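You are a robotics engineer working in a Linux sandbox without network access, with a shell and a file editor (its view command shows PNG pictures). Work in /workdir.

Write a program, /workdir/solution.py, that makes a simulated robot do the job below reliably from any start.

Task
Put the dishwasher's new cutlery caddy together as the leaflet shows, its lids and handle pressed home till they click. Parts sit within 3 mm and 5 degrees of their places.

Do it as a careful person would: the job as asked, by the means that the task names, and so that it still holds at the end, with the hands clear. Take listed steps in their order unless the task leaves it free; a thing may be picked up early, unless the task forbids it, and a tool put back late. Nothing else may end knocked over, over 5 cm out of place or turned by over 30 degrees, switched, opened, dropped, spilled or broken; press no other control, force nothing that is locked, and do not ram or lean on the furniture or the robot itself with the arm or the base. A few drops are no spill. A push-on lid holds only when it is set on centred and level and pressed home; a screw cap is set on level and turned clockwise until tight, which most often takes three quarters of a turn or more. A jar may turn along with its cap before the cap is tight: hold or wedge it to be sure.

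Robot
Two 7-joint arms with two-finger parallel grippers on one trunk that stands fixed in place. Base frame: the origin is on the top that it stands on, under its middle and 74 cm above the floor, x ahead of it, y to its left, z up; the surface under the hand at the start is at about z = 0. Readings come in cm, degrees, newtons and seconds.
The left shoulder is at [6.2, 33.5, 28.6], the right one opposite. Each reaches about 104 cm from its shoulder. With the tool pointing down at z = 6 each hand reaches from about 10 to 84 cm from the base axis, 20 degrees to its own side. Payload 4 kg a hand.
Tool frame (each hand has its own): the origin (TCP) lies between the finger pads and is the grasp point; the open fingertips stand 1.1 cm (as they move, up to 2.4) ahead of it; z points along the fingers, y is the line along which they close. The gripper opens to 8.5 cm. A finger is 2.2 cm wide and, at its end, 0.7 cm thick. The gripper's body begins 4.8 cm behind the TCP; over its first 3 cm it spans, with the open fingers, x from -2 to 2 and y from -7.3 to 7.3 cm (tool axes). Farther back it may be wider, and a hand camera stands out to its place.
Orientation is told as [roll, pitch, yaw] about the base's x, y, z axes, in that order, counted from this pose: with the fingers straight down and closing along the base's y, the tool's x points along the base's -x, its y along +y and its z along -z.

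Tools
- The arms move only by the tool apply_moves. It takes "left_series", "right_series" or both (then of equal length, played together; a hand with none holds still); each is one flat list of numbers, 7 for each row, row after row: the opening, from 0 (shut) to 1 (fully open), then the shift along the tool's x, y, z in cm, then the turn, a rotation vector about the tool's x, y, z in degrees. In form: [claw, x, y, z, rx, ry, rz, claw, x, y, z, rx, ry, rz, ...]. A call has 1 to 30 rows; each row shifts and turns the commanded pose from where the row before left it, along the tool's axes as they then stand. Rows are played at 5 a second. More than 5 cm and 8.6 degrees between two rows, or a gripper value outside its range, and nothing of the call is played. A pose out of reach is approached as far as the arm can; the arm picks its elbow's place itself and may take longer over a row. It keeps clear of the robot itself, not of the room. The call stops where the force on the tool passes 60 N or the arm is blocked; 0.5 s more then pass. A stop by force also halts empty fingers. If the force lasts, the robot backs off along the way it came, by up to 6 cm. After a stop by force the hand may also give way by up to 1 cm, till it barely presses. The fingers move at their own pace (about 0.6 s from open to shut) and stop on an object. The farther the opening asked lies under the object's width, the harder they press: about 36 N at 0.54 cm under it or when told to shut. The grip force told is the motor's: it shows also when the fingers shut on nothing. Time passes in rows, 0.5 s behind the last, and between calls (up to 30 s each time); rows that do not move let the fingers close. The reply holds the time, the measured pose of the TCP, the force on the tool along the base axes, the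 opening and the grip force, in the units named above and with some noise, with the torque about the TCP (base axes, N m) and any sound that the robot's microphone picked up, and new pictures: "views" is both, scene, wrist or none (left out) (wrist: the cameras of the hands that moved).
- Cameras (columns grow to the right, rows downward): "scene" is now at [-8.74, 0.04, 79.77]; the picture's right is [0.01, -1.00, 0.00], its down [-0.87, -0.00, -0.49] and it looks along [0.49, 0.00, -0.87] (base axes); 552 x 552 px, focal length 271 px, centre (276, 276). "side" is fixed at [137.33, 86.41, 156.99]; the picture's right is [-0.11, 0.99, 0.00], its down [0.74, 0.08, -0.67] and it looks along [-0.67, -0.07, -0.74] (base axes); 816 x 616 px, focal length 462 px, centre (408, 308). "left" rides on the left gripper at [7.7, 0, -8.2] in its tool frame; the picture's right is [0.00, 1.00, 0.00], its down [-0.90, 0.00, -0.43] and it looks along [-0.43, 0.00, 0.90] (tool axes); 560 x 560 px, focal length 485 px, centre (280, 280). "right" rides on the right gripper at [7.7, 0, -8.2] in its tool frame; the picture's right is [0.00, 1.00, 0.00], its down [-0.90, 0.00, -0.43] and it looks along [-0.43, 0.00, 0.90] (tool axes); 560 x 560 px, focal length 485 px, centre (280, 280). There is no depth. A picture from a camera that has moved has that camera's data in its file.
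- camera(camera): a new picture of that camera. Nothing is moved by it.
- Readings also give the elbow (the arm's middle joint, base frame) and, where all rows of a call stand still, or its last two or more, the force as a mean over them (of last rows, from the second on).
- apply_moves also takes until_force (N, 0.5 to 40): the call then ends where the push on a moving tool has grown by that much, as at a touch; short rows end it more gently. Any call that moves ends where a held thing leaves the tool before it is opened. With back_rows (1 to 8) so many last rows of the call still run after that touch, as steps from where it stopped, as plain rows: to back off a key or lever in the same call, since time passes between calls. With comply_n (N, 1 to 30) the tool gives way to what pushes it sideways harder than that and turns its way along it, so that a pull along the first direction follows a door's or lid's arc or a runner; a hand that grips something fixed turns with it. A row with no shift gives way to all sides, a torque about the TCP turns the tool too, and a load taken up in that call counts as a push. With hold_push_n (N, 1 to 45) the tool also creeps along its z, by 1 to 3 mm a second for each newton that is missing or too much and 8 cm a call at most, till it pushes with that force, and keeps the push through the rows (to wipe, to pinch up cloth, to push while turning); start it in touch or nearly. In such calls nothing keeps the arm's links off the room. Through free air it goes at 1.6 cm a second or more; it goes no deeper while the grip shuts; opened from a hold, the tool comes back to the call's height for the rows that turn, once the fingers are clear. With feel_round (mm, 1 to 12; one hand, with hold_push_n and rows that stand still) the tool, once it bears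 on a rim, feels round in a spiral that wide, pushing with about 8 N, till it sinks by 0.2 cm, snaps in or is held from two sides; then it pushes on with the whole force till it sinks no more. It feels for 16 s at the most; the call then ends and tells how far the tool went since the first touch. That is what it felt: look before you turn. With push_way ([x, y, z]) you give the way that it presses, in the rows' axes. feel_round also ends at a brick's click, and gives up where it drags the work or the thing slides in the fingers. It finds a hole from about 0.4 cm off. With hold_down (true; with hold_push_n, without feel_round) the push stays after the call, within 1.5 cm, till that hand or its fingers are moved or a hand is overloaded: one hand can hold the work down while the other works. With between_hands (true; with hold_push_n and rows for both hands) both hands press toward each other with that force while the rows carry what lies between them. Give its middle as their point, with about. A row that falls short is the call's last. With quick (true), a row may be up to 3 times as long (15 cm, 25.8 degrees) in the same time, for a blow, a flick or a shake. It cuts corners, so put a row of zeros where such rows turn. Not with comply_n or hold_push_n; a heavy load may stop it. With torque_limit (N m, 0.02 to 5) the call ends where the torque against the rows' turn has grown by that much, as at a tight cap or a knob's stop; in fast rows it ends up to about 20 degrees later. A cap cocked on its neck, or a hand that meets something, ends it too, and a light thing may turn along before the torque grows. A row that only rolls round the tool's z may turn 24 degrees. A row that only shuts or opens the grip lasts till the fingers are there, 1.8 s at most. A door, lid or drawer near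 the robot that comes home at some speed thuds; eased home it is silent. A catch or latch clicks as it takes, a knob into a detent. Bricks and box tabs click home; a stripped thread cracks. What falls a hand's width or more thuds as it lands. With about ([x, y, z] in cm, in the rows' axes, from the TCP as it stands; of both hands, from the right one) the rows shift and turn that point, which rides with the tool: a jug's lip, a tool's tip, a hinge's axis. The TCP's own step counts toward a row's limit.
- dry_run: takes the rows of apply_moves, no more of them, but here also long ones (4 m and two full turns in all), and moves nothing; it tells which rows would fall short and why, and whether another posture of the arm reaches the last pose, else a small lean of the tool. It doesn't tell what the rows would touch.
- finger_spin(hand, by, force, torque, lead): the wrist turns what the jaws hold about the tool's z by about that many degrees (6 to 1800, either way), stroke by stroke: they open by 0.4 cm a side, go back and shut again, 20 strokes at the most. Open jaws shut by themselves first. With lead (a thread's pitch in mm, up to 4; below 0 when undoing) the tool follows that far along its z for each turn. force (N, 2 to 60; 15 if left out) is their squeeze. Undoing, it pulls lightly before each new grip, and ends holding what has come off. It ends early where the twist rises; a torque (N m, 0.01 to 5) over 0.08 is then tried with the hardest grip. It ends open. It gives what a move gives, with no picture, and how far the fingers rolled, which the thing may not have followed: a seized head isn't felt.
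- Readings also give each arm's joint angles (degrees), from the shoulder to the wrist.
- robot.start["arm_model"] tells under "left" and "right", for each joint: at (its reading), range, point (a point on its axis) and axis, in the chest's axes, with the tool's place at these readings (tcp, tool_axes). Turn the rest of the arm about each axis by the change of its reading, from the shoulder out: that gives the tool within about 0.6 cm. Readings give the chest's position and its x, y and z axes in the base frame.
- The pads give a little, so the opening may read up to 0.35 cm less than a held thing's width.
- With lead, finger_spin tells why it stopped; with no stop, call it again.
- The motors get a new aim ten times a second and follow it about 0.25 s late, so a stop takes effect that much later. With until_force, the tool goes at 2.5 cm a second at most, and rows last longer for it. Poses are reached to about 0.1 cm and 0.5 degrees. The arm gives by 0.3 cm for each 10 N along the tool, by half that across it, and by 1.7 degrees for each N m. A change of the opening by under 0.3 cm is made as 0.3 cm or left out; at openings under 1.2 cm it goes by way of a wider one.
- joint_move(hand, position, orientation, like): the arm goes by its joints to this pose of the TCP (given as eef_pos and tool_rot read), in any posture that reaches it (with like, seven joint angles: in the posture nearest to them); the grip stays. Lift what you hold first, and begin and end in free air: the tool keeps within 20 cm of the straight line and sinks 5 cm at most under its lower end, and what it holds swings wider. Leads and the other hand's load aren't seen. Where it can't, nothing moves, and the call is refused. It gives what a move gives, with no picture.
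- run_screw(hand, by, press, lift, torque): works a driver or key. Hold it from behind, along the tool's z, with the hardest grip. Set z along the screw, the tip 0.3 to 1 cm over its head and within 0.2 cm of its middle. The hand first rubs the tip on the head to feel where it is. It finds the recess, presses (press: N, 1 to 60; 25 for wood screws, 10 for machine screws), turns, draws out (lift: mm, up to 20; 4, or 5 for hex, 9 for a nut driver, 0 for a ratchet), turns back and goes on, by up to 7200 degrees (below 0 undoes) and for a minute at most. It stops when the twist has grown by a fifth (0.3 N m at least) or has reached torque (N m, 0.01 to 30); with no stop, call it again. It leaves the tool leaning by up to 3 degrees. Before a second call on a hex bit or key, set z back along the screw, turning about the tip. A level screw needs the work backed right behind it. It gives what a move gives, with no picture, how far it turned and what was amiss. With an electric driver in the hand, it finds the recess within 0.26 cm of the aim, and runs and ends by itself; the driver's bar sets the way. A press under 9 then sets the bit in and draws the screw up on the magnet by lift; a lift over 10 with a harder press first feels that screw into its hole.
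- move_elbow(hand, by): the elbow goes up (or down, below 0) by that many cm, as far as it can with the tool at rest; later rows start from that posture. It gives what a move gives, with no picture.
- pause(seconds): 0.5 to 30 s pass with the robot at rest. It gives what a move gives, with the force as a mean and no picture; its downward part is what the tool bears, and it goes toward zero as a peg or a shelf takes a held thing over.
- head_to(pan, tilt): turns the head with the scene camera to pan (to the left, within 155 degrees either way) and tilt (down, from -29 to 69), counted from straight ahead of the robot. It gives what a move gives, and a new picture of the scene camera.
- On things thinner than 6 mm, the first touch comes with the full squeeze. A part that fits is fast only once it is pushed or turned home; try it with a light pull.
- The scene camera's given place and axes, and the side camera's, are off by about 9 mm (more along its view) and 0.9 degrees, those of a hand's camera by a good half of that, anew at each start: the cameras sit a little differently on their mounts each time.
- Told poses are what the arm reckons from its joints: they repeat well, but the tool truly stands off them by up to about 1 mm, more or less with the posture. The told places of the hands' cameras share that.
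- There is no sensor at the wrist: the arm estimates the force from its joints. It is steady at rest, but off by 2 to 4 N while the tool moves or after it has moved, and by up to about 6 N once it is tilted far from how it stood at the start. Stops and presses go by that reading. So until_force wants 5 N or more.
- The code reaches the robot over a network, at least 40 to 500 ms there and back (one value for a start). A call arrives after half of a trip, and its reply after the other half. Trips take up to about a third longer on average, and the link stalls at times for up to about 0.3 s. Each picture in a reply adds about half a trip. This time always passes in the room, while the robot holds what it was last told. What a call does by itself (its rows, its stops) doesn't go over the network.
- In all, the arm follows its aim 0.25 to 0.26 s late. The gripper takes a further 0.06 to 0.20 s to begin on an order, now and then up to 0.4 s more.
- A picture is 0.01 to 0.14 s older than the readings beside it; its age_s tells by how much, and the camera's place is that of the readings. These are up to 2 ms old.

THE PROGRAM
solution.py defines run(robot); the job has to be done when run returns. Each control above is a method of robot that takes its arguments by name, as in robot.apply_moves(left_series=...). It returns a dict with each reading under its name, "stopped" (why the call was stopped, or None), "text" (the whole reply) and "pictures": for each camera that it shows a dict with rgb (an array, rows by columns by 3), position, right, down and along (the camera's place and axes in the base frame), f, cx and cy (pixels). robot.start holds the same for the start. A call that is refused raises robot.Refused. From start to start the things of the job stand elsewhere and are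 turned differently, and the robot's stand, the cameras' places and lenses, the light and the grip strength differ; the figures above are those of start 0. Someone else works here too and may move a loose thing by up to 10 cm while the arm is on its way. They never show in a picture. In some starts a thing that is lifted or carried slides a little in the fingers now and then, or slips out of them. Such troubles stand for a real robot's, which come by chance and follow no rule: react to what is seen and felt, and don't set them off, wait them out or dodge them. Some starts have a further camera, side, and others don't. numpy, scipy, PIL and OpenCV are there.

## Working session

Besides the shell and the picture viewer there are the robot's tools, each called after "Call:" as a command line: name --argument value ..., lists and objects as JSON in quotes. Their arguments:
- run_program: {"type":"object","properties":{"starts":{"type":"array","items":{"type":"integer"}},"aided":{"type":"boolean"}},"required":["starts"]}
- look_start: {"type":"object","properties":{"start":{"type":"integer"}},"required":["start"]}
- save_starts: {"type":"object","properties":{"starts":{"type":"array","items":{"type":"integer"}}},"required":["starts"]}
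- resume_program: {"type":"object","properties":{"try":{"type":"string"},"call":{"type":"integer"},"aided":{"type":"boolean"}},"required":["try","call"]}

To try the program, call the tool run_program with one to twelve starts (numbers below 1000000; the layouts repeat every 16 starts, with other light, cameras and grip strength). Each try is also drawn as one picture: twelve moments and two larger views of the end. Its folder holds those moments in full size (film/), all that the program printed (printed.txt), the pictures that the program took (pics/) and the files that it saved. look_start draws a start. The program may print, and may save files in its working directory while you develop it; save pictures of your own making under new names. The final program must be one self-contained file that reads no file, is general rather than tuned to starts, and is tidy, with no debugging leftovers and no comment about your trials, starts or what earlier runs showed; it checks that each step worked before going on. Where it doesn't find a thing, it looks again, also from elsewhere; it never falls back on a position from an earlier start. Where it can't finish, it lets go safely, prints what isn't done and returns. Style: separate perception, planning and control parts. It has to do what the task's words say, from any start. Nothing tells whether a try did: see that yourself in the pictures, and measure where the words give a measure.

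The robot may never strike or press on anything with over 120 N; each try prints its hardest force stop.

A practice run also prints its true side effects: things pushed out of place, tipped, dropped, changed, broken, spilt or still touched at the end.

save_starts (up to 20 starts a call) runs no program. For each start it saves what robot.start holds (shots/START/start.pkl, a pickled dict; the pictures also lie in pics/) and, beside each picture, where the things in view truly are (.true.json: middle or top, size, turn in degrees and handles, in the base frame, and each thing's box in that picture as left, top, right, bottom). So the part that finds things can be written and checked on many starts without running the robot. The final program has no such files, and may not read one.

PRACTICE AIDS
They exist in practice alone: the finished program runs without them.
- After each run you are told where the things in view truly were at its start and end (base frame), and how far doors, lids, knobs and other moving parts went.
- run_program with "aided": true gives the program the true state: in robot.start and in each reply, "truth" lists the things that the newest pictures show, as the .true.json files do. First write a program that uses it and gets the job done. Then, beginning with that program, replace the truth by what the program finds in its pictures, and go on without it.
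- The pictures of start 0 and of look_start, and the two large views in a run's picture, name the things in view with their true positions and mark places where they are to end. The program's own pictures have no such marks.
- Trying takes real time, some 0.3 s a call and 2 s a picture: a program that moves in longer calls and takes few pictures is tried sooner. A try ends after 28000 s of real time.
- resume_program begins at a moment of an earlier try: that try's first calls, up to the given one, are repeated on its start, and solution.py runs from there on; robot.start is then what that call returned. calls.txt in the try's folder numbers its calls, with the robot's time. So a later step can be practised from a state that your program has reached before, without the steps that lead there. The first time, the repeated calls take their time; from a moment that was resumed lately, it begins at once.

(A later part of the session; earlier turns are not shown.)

```bash
cd /workdir; cat src/a_geometry.py src/b_models.py
```

```text
"""Puts the cutlery caddy together in the order of its leaflet.

The long divider, the three cross dividers, the four blue lids, the two orange lids and the handle
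are found in pictures, measured again in the fingers, set in by touch and checked.
Lengths are in cm, angles in degrees and forces in newtons; poses are 4 x 4 matrices in the base frame.
"""
import contextlib
import copy
import functools
import itertools
from dataclasses import dataclass, field, replace

import cv2
import numpy as np
from scipy import ndimage
from scipy.optimize import least_squares
from scipy.spatial.transform import Rotation


# ----------------------------------------------------------------------------------------------
# Geometry
# ----------------------------------------------------------------------------------------------

def frame(shift=(0, 0, 0), turn=(0, 0, 0)):
    """The pose with this origin and this rotation vector."""
    pose = np.eye(4)
    pose[:3, :3] = cv2.Rodrigues(np.radians(np.array(turn, float)))[0]
    pose[:3, 3] = shift
    return pose


def inverse(pose):
    back = np.eye(4)
    back[:3, :3] = pose[:3, :3].T
    back[:3, 3] = -pose[:3, :3].T @ pose[:3, 3]
    return back


def place(pose, points):
    return np.asarray(points, float) @ pose[:3, :3].T + pose[:3, 3]


def shifted(pose, x=0.0, y=0.0, z=0.0):
    """The pose moved along the base axes."""
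    return frame((x, y, z)) @ pose


def at_height(pose, z):
    return shifted(pose, z=z - pose[2, 3])


def backed(tool, by):
    """The tool's pose drawn back along its fingers."""
    return tool @ frame((0, 0, -by))


def turn_between(first, second):
    """The rotation vector from one pose to the other, in the first one's axes."""
    return Rotation.from_matrix(first[:3, :3].T @ second[:3, :3]).as_rotvec(degrees=True)


def angle_between(first, second):
    return float(np.degrees(np.arccos(np.clip((np.sum(first[:3, :3] * second[:3, :3]) - 1) / 2, -1, 1))))


def distance(first, second):
    return float(np.linalg.norm(first[:3, 3] - second[:3, 3]))


def heading(pose):
    return float(np.degrees(np.arctan2(pose[1, 0], pose[0, 0])))


def tilt(pose):
    return float(np.degrees(np.arccos(np.clip(pose[2, 2], -1, 1))))


def wrapped(angle, period=360.0):
    return (angle + period / 2) % period - period / 2


def unit(vector):
    return np.asarray(vector, float) / np.linalg.norm(vector)


def from_axes(y, z, origin=(0, 0, 0)):
    """The pose with this y axis and a z axis as near to the given one as it can be."""
    x = unit(np.cross(y, z))
    pose = frame(origin)
    pose[:3, :3] = np.column_stack([x, unit(y), np.cross(x, unit(y))])
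    return pose


def swung(start, end, pivot):
    """The least turn about a point that takes one direction into another."""
    axis = np.cross(start, end)
    angle = np.degrees(np.arctan2(np.linalg.norm(axis), np.dot(start, end)))
    return frame(pivot, angle * axis / (np.linalg.norm(axis) + 1e-12)) @ frame(-np.asarray(pivot))


def level(pose):
    """The upright pose with the same origin and heading."""
    return frame(pose[:3, 3], (0, 0, heading(pose)))


def turned_like(pose, other):
    """Of a part's two ways round, the one nearer to another pose."""
    return min(pose, pose @ frame(turn=(0, 0, 180)), key=lambda way: angle_between(way, other))


@dataclass
class Box:
    pose: np.ndarray
    half: np.ndarray

    @staticmethod
    def spanning(xs, ys, zs):
        ends = np.array([xs, ys, zs], float)
        return Box(frame(ends.mean(1)), np.ptp(ends, axis=1) / 2)

    def moved(self, pose):
        return Box(pose @ self.pose, self.half)

    def grown(self, margin):
        return Box(self.pose, self.half + margin)

    def crossing(self, start, ray):
        """How far along each ray from a point it enters the box, and how far it leaves it."""
        back = inverse(self.pose)
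        start, ray = place(back, start), np.asarray(ray, float) @ back[:3, :3].T
        ray[np.abs(ray) < 1e-9] = 1e-9
        one, other = (-self.half - start) / ray, (self.half - start) / ray
        return np.minimum(one, other).max(-1), np.maximum(one, other).min(-1)

    def hides(self, eye, points):
        """Whether the box stands between the eye and each point."""
        enters, leaves = self.crossing(eye, points - eye)
        return (enters < leaves) & (leaves > 0) & (enters < 0.998)

    def contains(self, points):
        return (np.abs(place(inverse(self.pose), points)) < self.half).all(-1)

    def corners(self):
        return place(self.pose, self.half * list(itertools.product((-1, 1), repeat=3)))


def corners_of(boxes):
    return np.vstack([box.corners() for box in boxes])


def clearance(poses, boxes, obstacles):
    """The least gap, up to 5, between the obstacles and some boxes that ride through these poses."""
    moving = (np.array(poses)[:, None] @ np.array([box.pose for box in boxes])).reshape(-1, 1, 4, 4)
    seen = (np.array([inverse(box.pose) for box in obstacles]) @ moving).reshape(-1, 4, 4)
    own = np.tile([box.half for box in boxes], (len(poses), 1)).repeat(len(obstacles), 0)
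    other = np.tile([box.half for box in obstacles], (len(moving), 1))
    offsets, edges = seen[:, :3, 3:], seen[:, :3, :3] * own[:, None]
    near = (np.abs(offsets[..., 0]) - other - np.abs(edges).sum(2)).max(1) < 5
    turned = seen[near, :3, :3].transpose(0, 2, 1)
    fixed = np.broadcast_to(np.eye(3), turned.shape)
    axes = np.concatenate([fixed, turned, np.cross(fixed[:, :, None], turned[:, None]).reshape(-1, 9, 3)], 1)
    lengths = np.linalg.norm(axes, axis=2)
    gaps = (np.abs(axes @ offsets[near]).sum(2) - np.abs(axes @ edges[near]).sum(2)
            - (np.abs(axes) * other[near, None]).sum(2)) / np.maximum(lengths, 1e-3)
    return float(np.where(lengths > 1e-3, gaps, -np.inf).max(1).min(initial=5.0))


# ----------------------------------------------------------------------------------------------
# The parts and the hand
# ----------------------------------------------------------------------------------------------

UP = np.array([0.0, 0.0, 1.0])
LATTICE_PITCH = (1.14, 1.28)


class Outline:
    """Points on a part's edges.

    Each row holds a point, its edge's direction, the way into the face that it borders and that face's normal.
    Then come, for an edge that counts only as silhouette, the normal of the face beyond it and, for the edge of a
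    hole, the hole's axis.
    """

    def __init__(self, rows=np.zeros((0, 18))):
        self.rows = rows

    def skyline(self):
        """The same edges of a top face, each counting only where the wall under it is turned away."""
        point, direction, inward, normal, _, axis = np.hsplit(self.rows, 6)
        return Outline(np.hstack([point, direction, inward, normal, -inward, axis]))

    def through(self, thickness):
        """The edges, as seen from any side, of a plate that has this outline on its top."""
        point, direction, inward, normal, _, axis = np.hsplit(self.rows, 6)
        plate = Outline(np.vstack([self.rows, np.hstack([point, direction, -normal, -inward, normal, axis])]))
        plate.add(plate, frame((0, 0, -thickness)) @ np.diag([1, 1, -1, 1]))
        return plate

    def squeezed(self, share):
        """The same edges on a part that a grip has squeezed along its x."""
        return Outline(self.rows * np.r_[share, np.ones(17)])

    def edge(self, start, end, inward, normal=UP, beyond=(0, 0, 0), spacing=0.4, hole=False):
        start, end = np.array(start, float), np.array(end, float)
        length = np.linalg.norm(end - start)
        count = max(1, round(length / spacing))
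        points = start + np.outer((np.arange(count) + 0.5) / count, end - start)
        rest = np.concatenate([(end - start) / length, inward, normal, beyond, hole * UP])
        self.rows = np.vstack([self.rows, np.hstack([points, np.tile(rest, (count, 1))])])

    def rectangle(self, xs, ys, z, spacing=0.4, hole=False):
        """Adds the border of a level face, or of a hole in one."""
        for end, way in ((0, 1), (1, -1)):
            way = -way if hole else way
            self.edge((xs[end], ys[0], z), (xs[end], ys[1], z), (way, 0, 0), spacing=spacing, hole=hole)
            self.edge((xs[0], ys[end], z), (xs[1], ys[end], z), (0, way, 0), spacing=spacing, hole=hole)

    def add(self, other, pose):
        turned = (other.rows.reshape(-1, 6, 3) @ pose[:3, :3].T).reshape(-1, 18)
        turned[:, :3] += pose[:3, 3]
        self.rows = np.vstack([self.rows, turned])

    def lattice(self, xs, ys):
        """Adds the holes of a divider's panel that lies level."""
        spans = []
        for (low, high), pitch in zip((xs, ys), LATTICE_PITCH):
            starts = np.linspace(low + 0.5, high - 0.2, round((high - low - 0.7) / pitch) + 1)
            spans.append(zip(starts[:-1], starts[1:] - 0.3))
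        for hole in itertools.product(*spans):
            self.rectangle(*hole, 0, spacing=0.7, hole=True)

    def silhouette(self, box, along, rounding=0.0, spacing=0.5):
        """Adds those edges of a box, which may be rounded, that run along one of its axes."""
        first, second, length = np.eye(3)[[(along + 1) % 3, (along + 2) % 3, along]]
        corners = []
        for quarter, signs in enumerate(((1, 1), (-1, 1), (-1, -1), (1, -1))):
            middle = box.pose[:3, 3] + (signs[0] * first + signs[1] * second) * (box.half - rounding)
            for angle in np.radians(90 * quarter + np.linspace(0, 90, 4 if rounding else 1)):
                corners.append(middle + rounding * (np.cos(angle) * first + np.sin(angle) * second))
        sides = np.roll(corners, -1, 0) - corners
        sides /= np.linalg.norm(sides, axis=1, keepdims=True)
        normals = np.cross(sides, length)
        reach = length * (box.half - rounding)
        for i, corner in enumerate(corners):
            self.edge(corner - reach, corner + reach, sides[i], normals[i], normals[i - 1], spacing)
            self.edge(corner - reach, corner + reach, -sides[i - 1], normals[i - 1], normals[i], spacing)


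@dataclass(eq=False)
class Shape:
    """A kind of part. Its frame lies in the middle of its top face, with z up."""
    name: str
    colour: tuple               # weights of red, green and blue that make it stand out; none if any contrast counts
    outline: Outline
    solids: list                # boxes that it fills
    height: float               # of its top face over its foot
    spread: tuple               # how far it may stand from a rough upright pose, along and about its axes
    screens: list = field(default_factory=list)     # boxes that hide its own edges

    @property
    def length(self):
        return 2 * float(np.linalg.norm(self.outline.rows[:, :2], axis=1).max())

    @property
    def heading_step(self):
        return min(4.0, 45.0 / self.length)


BOARD_TOP = 0.8
SHELL_HEIGHT = 9.5
DIVIDER_HEIGHT = 9.1
DIVIDER_HALF = 0.2
CELL_PITCH = 5.9
SLOT_HALF = 0.25
LID_HALF = (2.85, 2.9)
LID_DEPTH = 0.8
TAB = Box.spanning((-1.55, 1.55), (-0.25, 0.25), (0, 1.5))
HANDLE_HEIGHT = 10.2


def shell_shape():
    outline = Outline()
    outline.rectangle((-5.6, 5.6), (-11.6, 11.6), 0, hole=True)
    for s in (1, -1):
        outline.edge((5.9 * s, -11.9, 0), (5.9 * s, 11.9, 0), (-s, 0, 0))
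        outline.edge((-1.12, 13.35 * s, 0), (1.12, 13.35 * s, 0), (0, -s, 0), spacing=0.25)
        outline.rectangle((-0.92, 0.92), sorted((12.1 * s, 13.12 * s)), 0, spacing=0.3, hole=True)
        for t in (1, -1):
            outline.edge((1.2 * t, 11.9 * s, 0), (5.9 * t, 11.9 * s, 0), (0, -s, 0))
            outline.edge((1.12 * t, 12.0 * s, 0), (1.12 * t, 13.35 * s, 0), (-t, 0, 0), spacing=0.25)
    solids = [Box.spanning((-5.9, 5.9), (-11.9, 11.9), (-SHELL_HEIGHT, 0)),
              Box.spanning((-1.12, 1.12), (-13.35, 13.35), (-3, 0))]
    return Shape("shell", (0, 0, 1), outline, solids, SHELL_HEIGHT, (1, 1, 0.08, 0.1, 0.1, 2))


def divider_shape(name, half_length, slots):
    """A plate that runs along x, with slots in its top edge at the given places."""
    outline = Outline()
    ends = [-half_length] + [s + d for s in slots for d in (-SLOT_HALF, SLOT_HALF)] + [half_length]
    for xs in zip(ends[::2], ends[1::2]):
        for s in (1, -1):
            outline.edge((xs[0], DIVIDER_HALF * s, 0), (xs[1], DIVIDER_HALF * s, 0), (0, -s, 0), spacing=0.3)
        for x, s in zip(xs, (1, -1)):
            outline.edge((x, -0.1, 0), (x, 0.1, 0), (s, 0, 0), spacing=0.05)
    plate = Box.spanning((-half_length, half_length), (-DIVIDER_HALF, DIVIDER_HALF), (-DIVIDER_HEIGHT, 0))
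    outline.silhouette(plate, along=2)
    return Shape(name, (0, 0, 1), outline, [plate], DIVIDER_HEIGHT, (1, 1, 0.03, 2, 0.2, 3))


def lid_shape(name, colour, holes, pitch, width):
    """A square grid with a tab on top that runs along x."""
    outline = Outline()
    outline.rectangle((-LID_HALF[0], LID_HALF[0]), (-LID_HALF[1], LID_HALF[1]), 0, spacing=0.2)
    for i, j in itertools.product(np.arange(holes) - (holes - 1) / 2, repeat=2):
        xs, ys = (k * p + np.array([-w, w]) / 2 for k, p, w in zip((i, j), pitch, width))
        outline.rectangle(xs, ys, 0, hole=True)
    plate = Box.spanning((-LID_HALF[0], LID_HALF[0]), (-LID_HALF[1], LID_HALF[1]), (-LID_DEPTH, 0))
    return Shape(name, colour, outline, [plate, TAB], LID_DEPTH, (1, 1, 1, 6, 6, 5), [TAB.grown(0.05)])


def handle_shape():
    """A bar that runs along x, with a leg at each end."""
    outline = Outline()
    bar = Box.spanning((-13.05, 13.05), (-0.8, 0.8), (-1.2, 0))
    legs = [Box.spanning((12.25 * s, 12.95 * s), (-0.75, 0.75), (-HANDLE_HEIGHT, -1.2)) for s in (1, -1)]
    outline.silhouette(bar, along=0, rounding=0.3, spacing=0.4)
    outline.silhouette(bar, along=1, rounding=0.3, spacing=0.1)
    for leg in legs:
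        outline.silhouette(leg, along=2, spacing=0.8)
    return Shape("handle", (-1.2, 0, 0.5), outline, [bar] + legs, HANDLE_HEIGHT, (1, 1, 0.03, 2, 0.2, 3),
                 [bar.grown(-0.12)])


SHELL = shell_shape()
LONG_DIVIDER = divider_shape("long divider", 11.5, (-CELL_PITCH, 0, CELL_PITCH))
CROSS_DIVIDER = divider_shape("cross divider", 5.5, ())
BLUE_LID = lid_shape("blue lid", (-0.6, 0, 1), 3, (1.635, 1.67), (1.365, 1.40))
ORANGE_LID = lid_shape("orange lid", (1, 0, 0), 7, (0.705, 0.72), (0.41, 0.43))
HANDLE = handle_shape()
LIDS = (BLUE_LID, ORANGE_LID)

SHELL_WALLS = [Box.spanning(np.multiply(xs, s), np.multiply(ys, s), (low, 0)) for s in (1, -1) for xs, ys, low in (
    ((5.6, 5.9), (-11.9, 11.9), -SHELL_HEIGHT), ((-5.9, 5.9), (11.6, 11.9), -SHELL_HEIGHT),
    ((-1.12, 1.12), (11.9, 13.35), -3))]

SHELL_FLOOR = Box.spanning((-5.9, 5.9), (-11.9, 11.9), (-SHELL_HEIGHT, 0.3 - SHELL_HEIGHT))

# Where a divider's slots are, and whether they open to the top (1) or to the bottom (-1).
SLOTS = {LONG_DIVIDER: ((-CELL_PITCH, 0, CELL_PITCH), 1), CROSS_DIVIDER: ((0,), -1)}

# Against the pale caddy a lid is told by its hue and by the edges that no wall adjoins.
OVER_CADDY = {lid: replace(lid, colour=hue, outline=lid.outline.skyline())
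              for lid, hue in zip(LIDS, ((-1, 0, 1), (1, 0, -1)))}

# The clips on the board in which a part stands at first, in that part's frame.
CLIPS = {shape: [Box.spanning((x * s - half, x * s + half), (-wide, wide), (-shape.height, 2.2 - shape.height))
                 for s in (1, -1)]
         for shape, x, half, wide in ((LONG_DIVIDER, 8.8, 0.7, 0.6), (CROSS_DIVIDER, 3.35, 0.7, 0.6),
                                      (HANDLE, 12.6, 0.9, 1.3))}


@dataclass
class Fallen:
    """How a part looks when it may lie any way round."""
    model: Shape        # its silhouette with all holes, and its solids in detail
    pattern: Shape      # its broad side alone
    sides: list         # the poses in the part's frame at which such a side may be what is seen
    pitch: tuple        # of its holes: by so much a fit may be off
    tint: tuple = (-1, 0, 1.7)      # weights of red, green and blue that sum to more than zero on it


def fallen_divider(shape):
    slots, slotted_side = SLOTS[shape]
    half, rise = shape.solids[0].half[::2]
    side = Outline()
    side.rectangle((-half, half), (-rise, rise), 0)
    side.lattice((-half, half), sorted((0, -slotted_side * rise)))
    ends = [-half] + [slot + d for slot in slots for d in (-SLOT_HALF, SLOT_HALF)] + [half]
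    for xs in zip(ends[::2], ends[1::2]):
        side.lattice(xs, sorted((0, slotted_side * rise)))
    for x, inward in zip(ends[1:-1], itertools.cycle((-1, 1))):
        side.edge((x, 0, 0), (x, slotted_side * rise, 0), (inward, 0, 0), hole=True)
    face, whole = frame((0, -DIVIDER_HALF, -rise), (90, 0, 0)), Outline()
    whole.add(side.through(2 * DIVIDER_HALF), face)
    return Fallen(replace(shape, colour=(), outline=whole), replace(shape, colour=(), outline=side), [face, face @ frame(turn=(0, 0, 180))],
                  LATTICE_PITCH)


def fallen_lid(shape, pitch, tint, plate=0.25):
    skirt = [Box.spanning(np.multiply(xs, s), np.multiply(ys, s), (-LID_DEPTH, -plate - 0.05))
             for s in (1, -1) for xs, ys in (((2.4, 2.65), (-2.7, 2.7)), ((-2.65, 2.65), (2.45, 2.7)))]
    grid = Box.spanning((-LID_HALF[0], LID_HALF[0]), (-LID_HALF[1], LID_HALF[1]), (-plate, 0))
    pattern = replace(shape, colour=())
    model = replace(pattern, outline=shape.outline.through(plate), solids=[grid, TAB, *skirt], screens=shape.screens + skirt)
    return Fallen(model, pattern, [side @ frame(turn=(0, 0, turn)) for turn in (0, 90)
                                   for side in (frame(), frame((0, 0, -0.4), (180, 0, 0)))], (pitch, pitch), tint=tint)


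FALLEN = {LONG_DIVIDER: fallen_divider(LONG_DIVIDER), CROSS_DIVIDER: fallen_divider(CROSS_DIVIDER),
          BLUE_LID: fallen_lid(BLUE_LID, 1.65, (-1.15, 0, 1)), ORANGE_LID: fallen_lid(ORANGE_LID, 0.71, (1, 0, -2)),
          HANDLE: Fallen(replace(HANDLE, colour=()), HANDLE, [frame((0, 0, -3), (90, 0, 0))], (1.5, 0.5))}

FINGER_REACH = 2.4
PAD_GIVE = 0.12
CAMERA_IN_TOOL = frame((7.7, 0, -8.2), (0, -25.5, 0)) @ frame(turn=(0, 0, 90))


def finger_reach(opening):
    """How far the fingertips stand ahead of the tool's origin."""
    return FINGER_REACH - 1.3 * (opening / 8.5) ** 2


def finger_boxes(opening):
    """The fingers and their links, in the tool's frame."""
    tip = finger_reach(opening)
    inner = opening / 2
    knuckle = 6.4 + 0.9 * min(1.0, opening / 5)
    boxes = []
    for s in (1, -1):
        boxes.append(Box.spanning((-1.1, 1.1), (inner * s, (inner + 0.75) * s), (tip - 0.7, tip)))
        boxes.append(Box.spanning((-1.1, 1.1), (inner * s, (inner + 1.4) * s), (tip - 4.2, tip - 0.7)))
        for share, (near, far) in zip((0.25, 0.55, 0.85, 1), ((4.2, 5.4), (5.4, 6.6), (6.6, 7.8), (7.8, 11))):
            outer = inner + 2.2 + share * (knuckle - inner - 2.2)
            boxes.append(Box.spanning((-2, 2), (inner * (1 - share) * s, outer * s), (tip - far, tip - near)))
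    return boxes


def hand_boxes(opening):
    """All of the hand with its camera and wrist, in the tool's frame."""
    return finger_boxes(opening) + [
        Box.spanning((-3.8, 3.8), (-3.8, 3.8), (-24, -8.6)),
        Box.spanning((3.8, 10.2), (-1.4, 1.4), (-12.5, -8.0)),
        Box.spanning((3.8, 8.2), (-4.6, 4.6), (-17.5, -13.8))]
```

```bash
cd /workdir; cat src/c_perception.py
```

```text
# ----------------------------------------------------------------------------------------------
# Perception: measuring in pictures
# ----------------------------------------------------------------------------------------------

class View:
    """A picture, where it was taken from and the boxes known to stand in the way."""

    def __init__(self, picture, mount=np.eye(4), screens=()):
        self.rgb = picture["rgb"].astype(np.float32)
        self.focal = float(picture["f"])
        self.centre = np.array([picture["cx"], picture["cy"]], float) - 0.5
        self.told = frame(picture["position"])
        axes = np.column_stack([picture["right"], picture["down"], picture["along"]])
        self.told[:3, :3] = Rotation.from_matrix(axes).as_matrix()
        self.pose = self.told @ mount
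        self.screens = list(screens)
        self._channels = {}

    def channel(self, colour):
        """The picture with its colours weighted so or, without weights, with all three of them."""
        if colour not in self._channels:
            self._channels[colour] = self.rgb @ np.array(colour, np.float32) if colour else 20 * np.log(self.rgb + 25)
        return self._channels[colour]

    def pixels(self, points, pose=None):
        seen = place(inverse(self.pose if pose is None else pose), points)
        return self.centre + self.focal * seen[..., :2] / np.maximum(seen[..., 2:], 0.1)

    def on_plane(self, pixels, height):
        """Where the rays through these pixels meet a level plane."""
        flat = (np.asarray(pixels, float) - self.centre) / self.focal
        rays = np.concatenate([flat, np.ones_like(flat[..., :1])], -1) @ self.pose[:3, :3].T
        return self.pose[:3, 3] + rays * (height - self.pose[2, 3]) / np.minimum(rays[..., 2:], -0.05)

    def shows(self, points, screens=(), border=3):
        """Whether each point is in the picture and not hidden."""
        pixels = self.pixels(points)
        shown = ((pixels > border) & (pixels < np.array(self.rgb.shape[1::-1]) - 1 - border)).all(-1)
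        for box in [*self.screens, *screens]:
            shown &= ~box.hides(self.pose[:3, 3], points)
        return shown

    def sample(self, image, pixels):
        pixels = pixels.astype(np.float32)
        return cv2.remap(image, pixels[..., 0], pixels[..., 1], cv2.INTER_LINEAR, borderMode=cv2.BORDER_REPLICATE)


@dataclass
class Sighting:
    """A fitted pose, the share of the visible outline that lies on edges, and how much was visible."""
    pose: np.ndarray
    support: float
    points: int


def visible_outline(view, shape, pose, screens):
    """The outline points that a view shows: in the part's frame, as pixels, and their inward normals."""
    rows = shape.outline.rows
    to_eye = place(inverse(pose), view.pose[:3, 3]) - rows[:, :3]
    to_eye /= np.linalg.norm(to_eye, axis=1, keepdims=True)
    facing, beyond, into_hole = (rows[:, 9:].reshape(-1, 3, 3) * to_eye[:, None]).sum(2).T
    rows = rows[(facing > 0) & (beyond <= 0) & (np.abs(into_hole) >= 0.45 * np.linalg.norm(rows[:, 15:], axis=1))]
    rows = rows[view.shows(place(pose, rows[:, :3]), [*screens, *(box.moved(pose) for box in shape.screens)])]
    pixels, ahead, inside = (view.pixels(place(pose, rows[:, :3] + step))
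                             for step in (0, 0.01 * rows[:, 3:6], 0.01 * rows[:, 6:9]))
    normals = (ahead - pixels) @ [[0, 1], [-1, 0]]
    normals /= np.linalg.norm(normals, axis=1, keepdims=True) + 1e-12
    normals *= np.sign(((inside - pixels) * normals).sum(1, keepdims=True))
    return rows[:, :3], pixels, normals


def find_edges(view, colour, pixels, normals, reach):
    """The offset along each normal to the best edge within reach at which a colour rises, and how clear that edge is."""
    if not len(pixels):
        return np.zeros(0), np.zeros(0)
    step, pad = 0.25, 10
    offsets = np.arange(-round(reach / step) - pad, round(reach / step) + pad + 1) * step
    line = pixels[:, None] + offsets[None, :, None] * normals[:, None]
    along = (normals @ [[0, 1], [-1, 0]])[:, None]
    profile = np.mean([view.sample(view.channel(colour), line + k * along) for k in (-1.5, -0.5, 0.5, 1.5)], 0)
    slope = ndimage.gaussian_filter1d(profile, 0.7 / step, axis=1, order=1) / step
    if not colour:
        slope = 2 * np.linalg.norm(slope, axis=2)
    before, middle, after = (slope[:, pad + k:slope.shape[1] - pad + k] for k in (-1, 0, 1))
    offsets = offsets[pad:-pad]
    merit = np.where((middle >= before) & (middle > after), middle, 0) * np.exp(-(offsets / reach) ** 2)
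    best = np.arange(len(pixels)), merit.argmax(1)
    bend = np.minimum(before[best] - 2 * middle[best] + after[best], -1e-6)
    offset = offsets[best[1]] + step * np.clip((before[best] - after[best]) / (2 * bend), -1, 1)
    strength = np.where(merit[best] > 0, middle[best], 0)
    return offset, strength ** 2 / (strength ** 2 + 3.0 ** 2)


def fit_pose(shape, views, guess, spread, screens=(), reach=6.0, start=None):
    """Fits a part's outline to the edges in some views.

    spread tells how far the pose may lie from the guess, along and about the part's own axes.
    """
    spread = np.append(spread, 0.3)
    state = np.zeros(7)     # shift, turn, and the pixels by which the part's colour bleeds outward
    if start is not None:
        state[:6] = np.concatenate([place(inverse(guess), start[:3, 3]), turn_between(guess, start)])
    nudges = np.diag([1e-3] * 3 + [1e-2] * 3 + [1e-2])

    def pose_of(values):
        return guess @ frame(values[:3], values[3:6])

    def matches(radius):
        found = []
        for view in views:
            points, pixels, normals = visible_outline(view, shape, pose_of(state), screens)
            offset, clarity = find_edges(view, shape.colour, pixels, normals, radius)
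            found.append((view, points, pixels + offset[:, None] * normals, normals, clarity))
        return found

    def misses(values, found):
        pose = pose_of(values)
        return np.concatenate([((view.pixels(place(pose, points)) - edges) * normals).sum(1) - values[6]
                               for view, points, edges, normals, _ in found])

    for radius in np.geomspace(reach, 1.75, max(2, round(2.2 * np.log2(reach)))):
        found = matches(radius)
        clarity = np.concatenate([match[4] for match in found])
        scale = max(0.45, radius / 4)
        for _ in range(4):
            miss = misses(state, found)
            slopes = np.column_stack([(misses(state + n, found) - miss) / n.sum() for n in nudges])
            weight = clarity / (1 + (miss / scale) ** 2) / (2.0 * scale) ** 2
            state -= np.linalg.solve(slopes.T @ (weight[:, None] * slopes) + np.diag(spread ** -2.0),
                                     slopes.T @ (weight * miss) + state / spread ** 2)
    found = matches(2.5)
    agree = np.concatenate([match[4] for match in found]) * np.exp(-(misses(state, found) / 1.2) ** 2)
    return Sighting(pose_of(state), float(agree.sum() / max(len(agree), 12)), len(agree))


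def doubled(directions):
    """Directions in a plane with their angles doubled, so that opposite ones become the same."""
    first, second = np.moveaxis(directions, -1, 0)
    return np.stack([first ** 2 - second ** 2, 2 * first * second], -1)


def edge_directions(image, faint=6.0):
    """An image's slopes along its rows and columns, all about equally long unless faint; doubled if it has colours."""
    slope = np.stack([ndimage.gaussian_filter(image, 0.8, order=order, axes=(0, 1)) for order in ((1, 0), (0, 1))], -1)
    if image.ndim == 3:
        slope, faint = doubled(slope).sum(2), faint / 2
    return slope / (np.linalg.norm(slope, axis=-1, keepdims=True) + faint)


def match_edges(slope, spots, normals, size):
    """How well edges through these cells, counted from a centre, fit the slopes around every centre."""
    stencil = np.zeros((2 * size + 1, 2 * size + 1, 2), np.float32)
    np.add.at(stencil, tuple(np.round(spots).astype(int).T + size), normals / len(spots))
    return cv2.matchTemplate(slope, stencil, cv2.TM_CCORR)


def scan_plane(view, shape, plane, radius, headings, cell=0.12, count=1, screens=()):
    """The likeliest poses of a part whose top face lies in a plane, around its origin, with their scores."""
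    rows = shape.outline.rows
    rows = rows[(rows[:, 11] > 0.01) & (rows[:, 14] <= 0.01) & (rows[:, 2] > -0.5)]
    inward = rows[:, 6:8] / np.linalg.norm(rows[:, 6:8], axis=1, keepdims=True)
    size = int(np.linalg.norm(rows[:, :2], axis=1).max() / cell) + 2
    ticks = np.arange(-int(radius / cell) - size, int(radius / cell) + size + 1) * cell
    grid = np.stack([*np.meshgrid(ticks, ticks, indexing="ij"), np.zeros((len(ticks),) * 2)], -1)
    blur = max(0.3, 0.4 * cell * view.focal / distance(view.pose, plane))
    flat = view.sample(cv2.GaussianBlur(view.channel(shape.colour), (0, 0), blur), view.pixels(place(plane, grid)))
    slope = edge_directions(flat)
    shown = view.shows(place(plane, grid[::3, ::3]), screens, border=1)
    slope *= shown.repeat(3, 0).repeat(3, 1)[:len(ticks), :len(ticks), None]
    best = np.full((len(ticks) - 2 * size,) * 2, -1.0)
    turned = np.zeros_like(best)
    for angle in headings:
        turn = frame(turn=(0, 0, angle))[:2, :2]
        normals = inward @ turn.T if shape.colour else doubled(inward @ turn.T)
        score = match_edges(slope, rows[:, :2] @ turn.T / cell, normals, size)
        turned[score > best] = angle
        best = np.maximum(best, score)
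    peaks = np.argwhere(best == ndimage.maximum_filter(best, int(4.0 / cell)))
    peaks = sorted(map(tuple, peaks), key=lambda peak: -best[peak])[:count]
    return [(best[i, j], plane @ frame(grid[i + size, j + size], (0, 0, turned[i, j]))) for i, j in peaks]


def tab_share(view, shape, pose):
    """How well the lid's colour fills the place where its tab should hide the holes."""
    tab = [(x, y, 1.45) for x in np.linspace(-1.35, 1.35, 28) for y in (-0.1, 0.1)]
    return np.percentile(view.sample(view.channel(shape.colour), view.pixels(place(pose, [tab]))), 15)


def refine(shape, view, rough, screens=(), rises=(0,), radius=1.2):
    """The best fit among starts at several heights, and for a lid at several tilts, around a rough pose."""
    tips = [(0, 0, 0)]
    if shape in LIDS:
        rises = (-0.8, 0, 0.8)
        tips += [(11 * np.cos(angle), 11 * np.sin(angle), 0) for angle in np.arange(8) * np.pi / 4]
    starts = []
    for rise, tip in itertools.product(rises, tips):
        plane = level(rough) @ frame(turn=tip)
        plane[:3, 3] = view.on_plane(view.pixels(rough[:3, 3]), rough[2, 3] + rise)
        starts += scan_plane(view, shape, plane, radius, np.arange(-3, 4) * shape.heading_step / 2, screens=screens)
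    starts.sort(key=lambda start: -start[0])
    reach = 8 if shape is HANDLE else 3.5
    fits = [fit_pose(shape, [view], pose, shape.spread, screens, reach) for _, pose in starts[:3]]
    best = max(fits, key=lambda fit: fit.support)
    if shape in LIDS:
        other = fit_pose(shape, [view], best.pose @ frame(turn=(0, 0, 90)), shape.spread, screens, reach)
        best = max(best, other, key=lambda fit: tab_share(view, shape, fit.pose))
    return best


def search(shape, view, middle, radius, screens=(), count=1, rises=(0,)):
    """The upright parts of one kind that a view shows around a place, best first."""
    plane = frame((*middle[:2], BOARD_TOP + shape.height))
    headings = np.arange(-90, 0 if shape in LIDS else 90, shape.heading_step)
    cell = 0.12 if shape in LIDS else 0.2
    found = [refine(shape, view, pose, screens, rises)
             for score, pose in scan_plane(view, shape, plane, radius, headings, cell, count, screens) if score > 0.12]
    return sorted(found, key=lambda sighting: -sighting.support)


def texture(view):
    """A picture's fine detail, at about the same strength everywhere."""
    light = np.log(view.rgb + 12)
    detail = cv2.GaussianBlur(light, (0, 0), 0.8) - cv2.GaussianBlur(light, (0, 0), 3)
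    return detail / (np.sqrt(cv2.GaussianBlur((detail ** 2).sum(-1), (0, 0), 2.5))[..., None] + 0.03)


def surface_points(views, range_):
    """Points on what the first view shows, from the depths at which views from close beside it agree with it."""
    first, textures = views[0], [texture(view) for view in views]
    lens = np.array([[first.focal, 0, first.centre[0]], [0, first.focal, first.centre[1]], [0, 0, 1]])
    nearness = np.arange(0.75 / range_, 1.8 / range_, 0.15 / first.focal)
    costs = []
    for near in nearness:
        differences = []
        for view, detail in zip(views[1:], textures[1:]):
            step = inverse(view.pose) @ first.pose
            warp = lens @ (step[:3, :3] + np.outer(step[:3, 3], (0, 0, near))) @ np.linalg.inv(lens)
            moved = cv2.warpPerspective(detail, warp, detail.shape[1::-1], flags=cv2.INTER_LINEAR | cv2.WARP_INVERSE_MAP)
            differences.append(np.minimum(cv2.transform(cv2.absdiff(moved, textures[0]), np.ones((1, 3))), 1))
        costs.append(cv2.GaussianBlur(np.mean(differences, 0), (0, 0), 2)[::3, ::3].copy())
    costs = np.array(costs)
    best = costs.argmin(0).clip(1, len(costs) - 2)
    before, least, after = (np.take_along_axis(costs, best[None] + k, 0)[0] for k in (-1, 0, 1))
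    between_steps = np.clip((before - after) / np.maximum(2 * (before + after - 2 * least), 1e-6), -1, 1)
    depth = 1 / np.interp(best + between_steps, np.arange(len(costs)), nearness)
    rival = np.where(np.abs(np.arange(len(costs))[:, None, None] - best) > 4, costs, np.inf).min(0)
    rows, columns = 3 * np.indices(best.shape)
    rays = np.stack([columns, rows, np.ones_like(rows)], -1) @ np.linalg.inv(lens).T
    return place(first.pose, (rays * depth[..., None])[least < 0.8 * rival])


def inside_any(boxes, points, margin):
    return np.any([box.grown(margin).contains(points) for box in boxes], axis=0)


def main_axes(points):
    """The frame in the middle of some points whose x runs along them and whose z stands out of them."""
    axes = np.linalg.eigh(np.cov(points.T))[1]
    return from_axes(axes[:, 1], axes[:, 0], points.mean(0))


def clusters(points, half, count):
    """The frames of the boxes of this size that hold the most points and have the fewest just outside."""
    for _ in range(count):
        found = []
        for seed in points[::max(1, len(points) // 60)]:
            held = np.linalg.norm(points - seed, axis=1) < 1.2 + 1.5 * half[2]
            for share in (0.3, 0.6, 1, 1):
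                if held.sum() < 20:
                    break
                pose = main_axes(points[held])
                held = Box(pose, np.maximum(share * half, half[2])).contains(points)
            else:
                around = Box(pose, half + (0, 1, 0.8)).contains(points)
                found.append((2 * held.sum() - around.sum(), pose, around))
        if not found:
            return
        _, pose, around = max(found, key=lambda entry: entry[0])
        yield pose, place(inverse(pose), points[around])
        points = points[~around]


def leaning_sheet(points, height=27.0):
    """The slab under the leaflet's face if some points show it: a broad plane that leans away from the robot."""
    for plane, own in clusters(points, np.array([25, 25, 0.3]), 1):
        normal = plane[:3, 2] * np.sign(plane[2, 2])
        if len(own) > 600 and own[:, 1].std() > 3 and normal[0] < -0.75 and normal[2] > 0.4:
            face = from_axes(unit(np.cross(normal, UP)), normal, plane[:3, 3])
            return Box.spanning((np.array([0, height]) - face[2, 3]) / face[2, 0], (-90, 90), (-20, 0)).moved(face)
    return None


def tinted(shape, view, points):
    """Those points that have about a part's colour."""
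    tint = cv2.GaussianBlur(view.channel(FALLEN[shape].tint), (0, 0), 1)
    return points[ndimage.map_coordinates(tint, view.pixels(points).T[::-1], order=1, mode="nearest") > 0]


def plate_poses(shape, view, points, screens):
    """Rough poses of a divider or lid, from flat patches among some points and the pattern of its holes."""
    look, eye = FALLEN[shape], view.pose[:3, 3]
    half = look.pattern.length / 2
    headings = np.arange(0, 90 if shape in LIDS else 180, 0.75 * look.pattern.heading_step)
    scans = []
    for plane, _ in clusters(points, np.array([half, half, 0.25]), 6):
        facing = plane[:3, 2] @ unit(eye - plane[:3, 3])
        if abs(facing) > 0.3:
            plane = plane @ frame(turn=(180 * (facing < 0), 0, 0))
            scans += scan_plane(view, look.pattern, plane, 0.7 * half + 1, headings, 0.12, 2, screens)
    return [pose @ inverse(side) for _, pose in sorted(scans, key=lambda scan: -scan[0])[:3] for side in look.sides]


def handle_poses(points):
    """Rough poses of the handle, from long thin clusters among some points."""
    half = HANDLE.solids[0].half[0]
    for line, own in clusters(points, np.array([1.4 * half, 0.9, 0.9]), 4):
        first, last = np.percentile(own[:, 0], (1, 99))
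        if last - first > 0.6 * half:
            for along in {round(first + half), round(last - half)}:
                for roll in range(0, 360, 20):
                    yield line @ frame((along, 0, 0), (roll, 0, 0)) @ inverse(HANDLE.solids[0].pose)


def locate(shape, views, points, guess, screens):
    """A part in any pose, from some views and from points that no known thing accounts for; None if it isn't there."""
    look, reach = FALLEN[shape], 10 if shape is HANDLE else 4

    def score(fit):
        """How many of the points a pose holds, less those that it narrowly misses."""
        held, near = (inside_any(look.model.solids, place(inverse(fit.pose), points), gap).sum() for gap in (0.3, 1.2))
        return replace(fit, points=max(0, 2 * held - near))

    def fits(some, starts):
        found = [score(fit_pose(look.model, some, start, (1, 1, 1, 8, 8, 8), screens, reach)) for start in starts]
        return sorted(found, key=lambda fit: -fit.support * (fit.points + 30))

    rough = handle_poses(points) if shape is HANDLE else plate_poses(shape, views[0], points, screens)
    best = fits(views, [fit.pose for fit in fits(views[::2], [guess, *rough])[:4]])[0]
    hops = [look.sides[0][:3, :2] @ np.multiply(hop, look.pitch) for hop in itertools.product((0, 1, -1), repeat=2)]
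    best = fits(views, [best.pose @ frame(hop) for hop in hops])[0]
    return replace(best, pose=turned_like(best.pose, guess)) if best.support > 0.5 and best.points > 50 else None


def held_lid(shape, view, expected, closing, opening):
    """A lid in fingers that close along its x (0) or y (1). It may have slid down, along them or round."""
    pinched, free = np.eye(3)[[closing, 1 - closing]]
    spread = np.concatenate([0.03 * pinched + 0.08 * free + 0.15 * UP, pinched + 0.3 * free + (0.3 if closing else 2) * UP])
    model = OVER_CADDY[shape]
    if closing == 0:
        model = replace(model, outline=model.outline.squeezed(opening / (2 * TAB.half[0] + PAD_GIVE)))

    def best(alongs, tips):
        starts = [shifted(expected, z=-slide) @ frame(along * free, tip * pinched)
                  for slide, along, tip in itertools.product(np.arange(-0.2, 1.3, 0.2), alongs, tips)]
        fits = [fit_pose(model, [view], pose, spread, reach=5) for pose in starts]
        return max(fits, key=lambda fit: fit.support - 0.05 * distance(fit.pose, expected))
    sighting = best([0], [0])
    return sighting if sighting.support > 0.6 else best(np.arange(-3, 4) * 0.25, np.arange(-2, 3) * 6)


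def calibrate_camera(views, shell_poses):
    """How a hand camera sits on its mount, and the shell's pose, from the shell as seen from several sides."""
    corners = np.array([(x, y, 0) for x in (-5.9, 5.9) for y in (-11.9, 0, 11.9)])
    seen = [view.pixels(place(pose, corners)) for view, pose in zip(views, shell_poses)]
    guess = level(shell_poses[0])
    spread = np.array([0.4] * 3 + [0.5] * 3 + [3, 3, 3, 0.05, 0.05, 3] + [0.03] * 3 * len(views))

    def misses(values):
        mount, shell = frame(values[:3], values[3:6]), guess @ frame(values[6:9], values[9:12])
        errors = [view.pixels(place(shell, corners), shifted(view.told, *sag) @ mount) - pixels
                  for view, pixels, sag in zip(views, seen, values[12:].reshape(-1, 3))]
        return np.concatenate([np.ravel(errors) / 0.15, values / spread])

    result = least_squares(misses, np.zeros(len(spread)), x_scale=spread)
    values = result.x
    misfit = float(np.sqrt(np.mean(result.fun ** 2)))
    return frame(values[:3], values[3:6]), level(guess @ frame(values[6:9], values[9:12])), misfit
```

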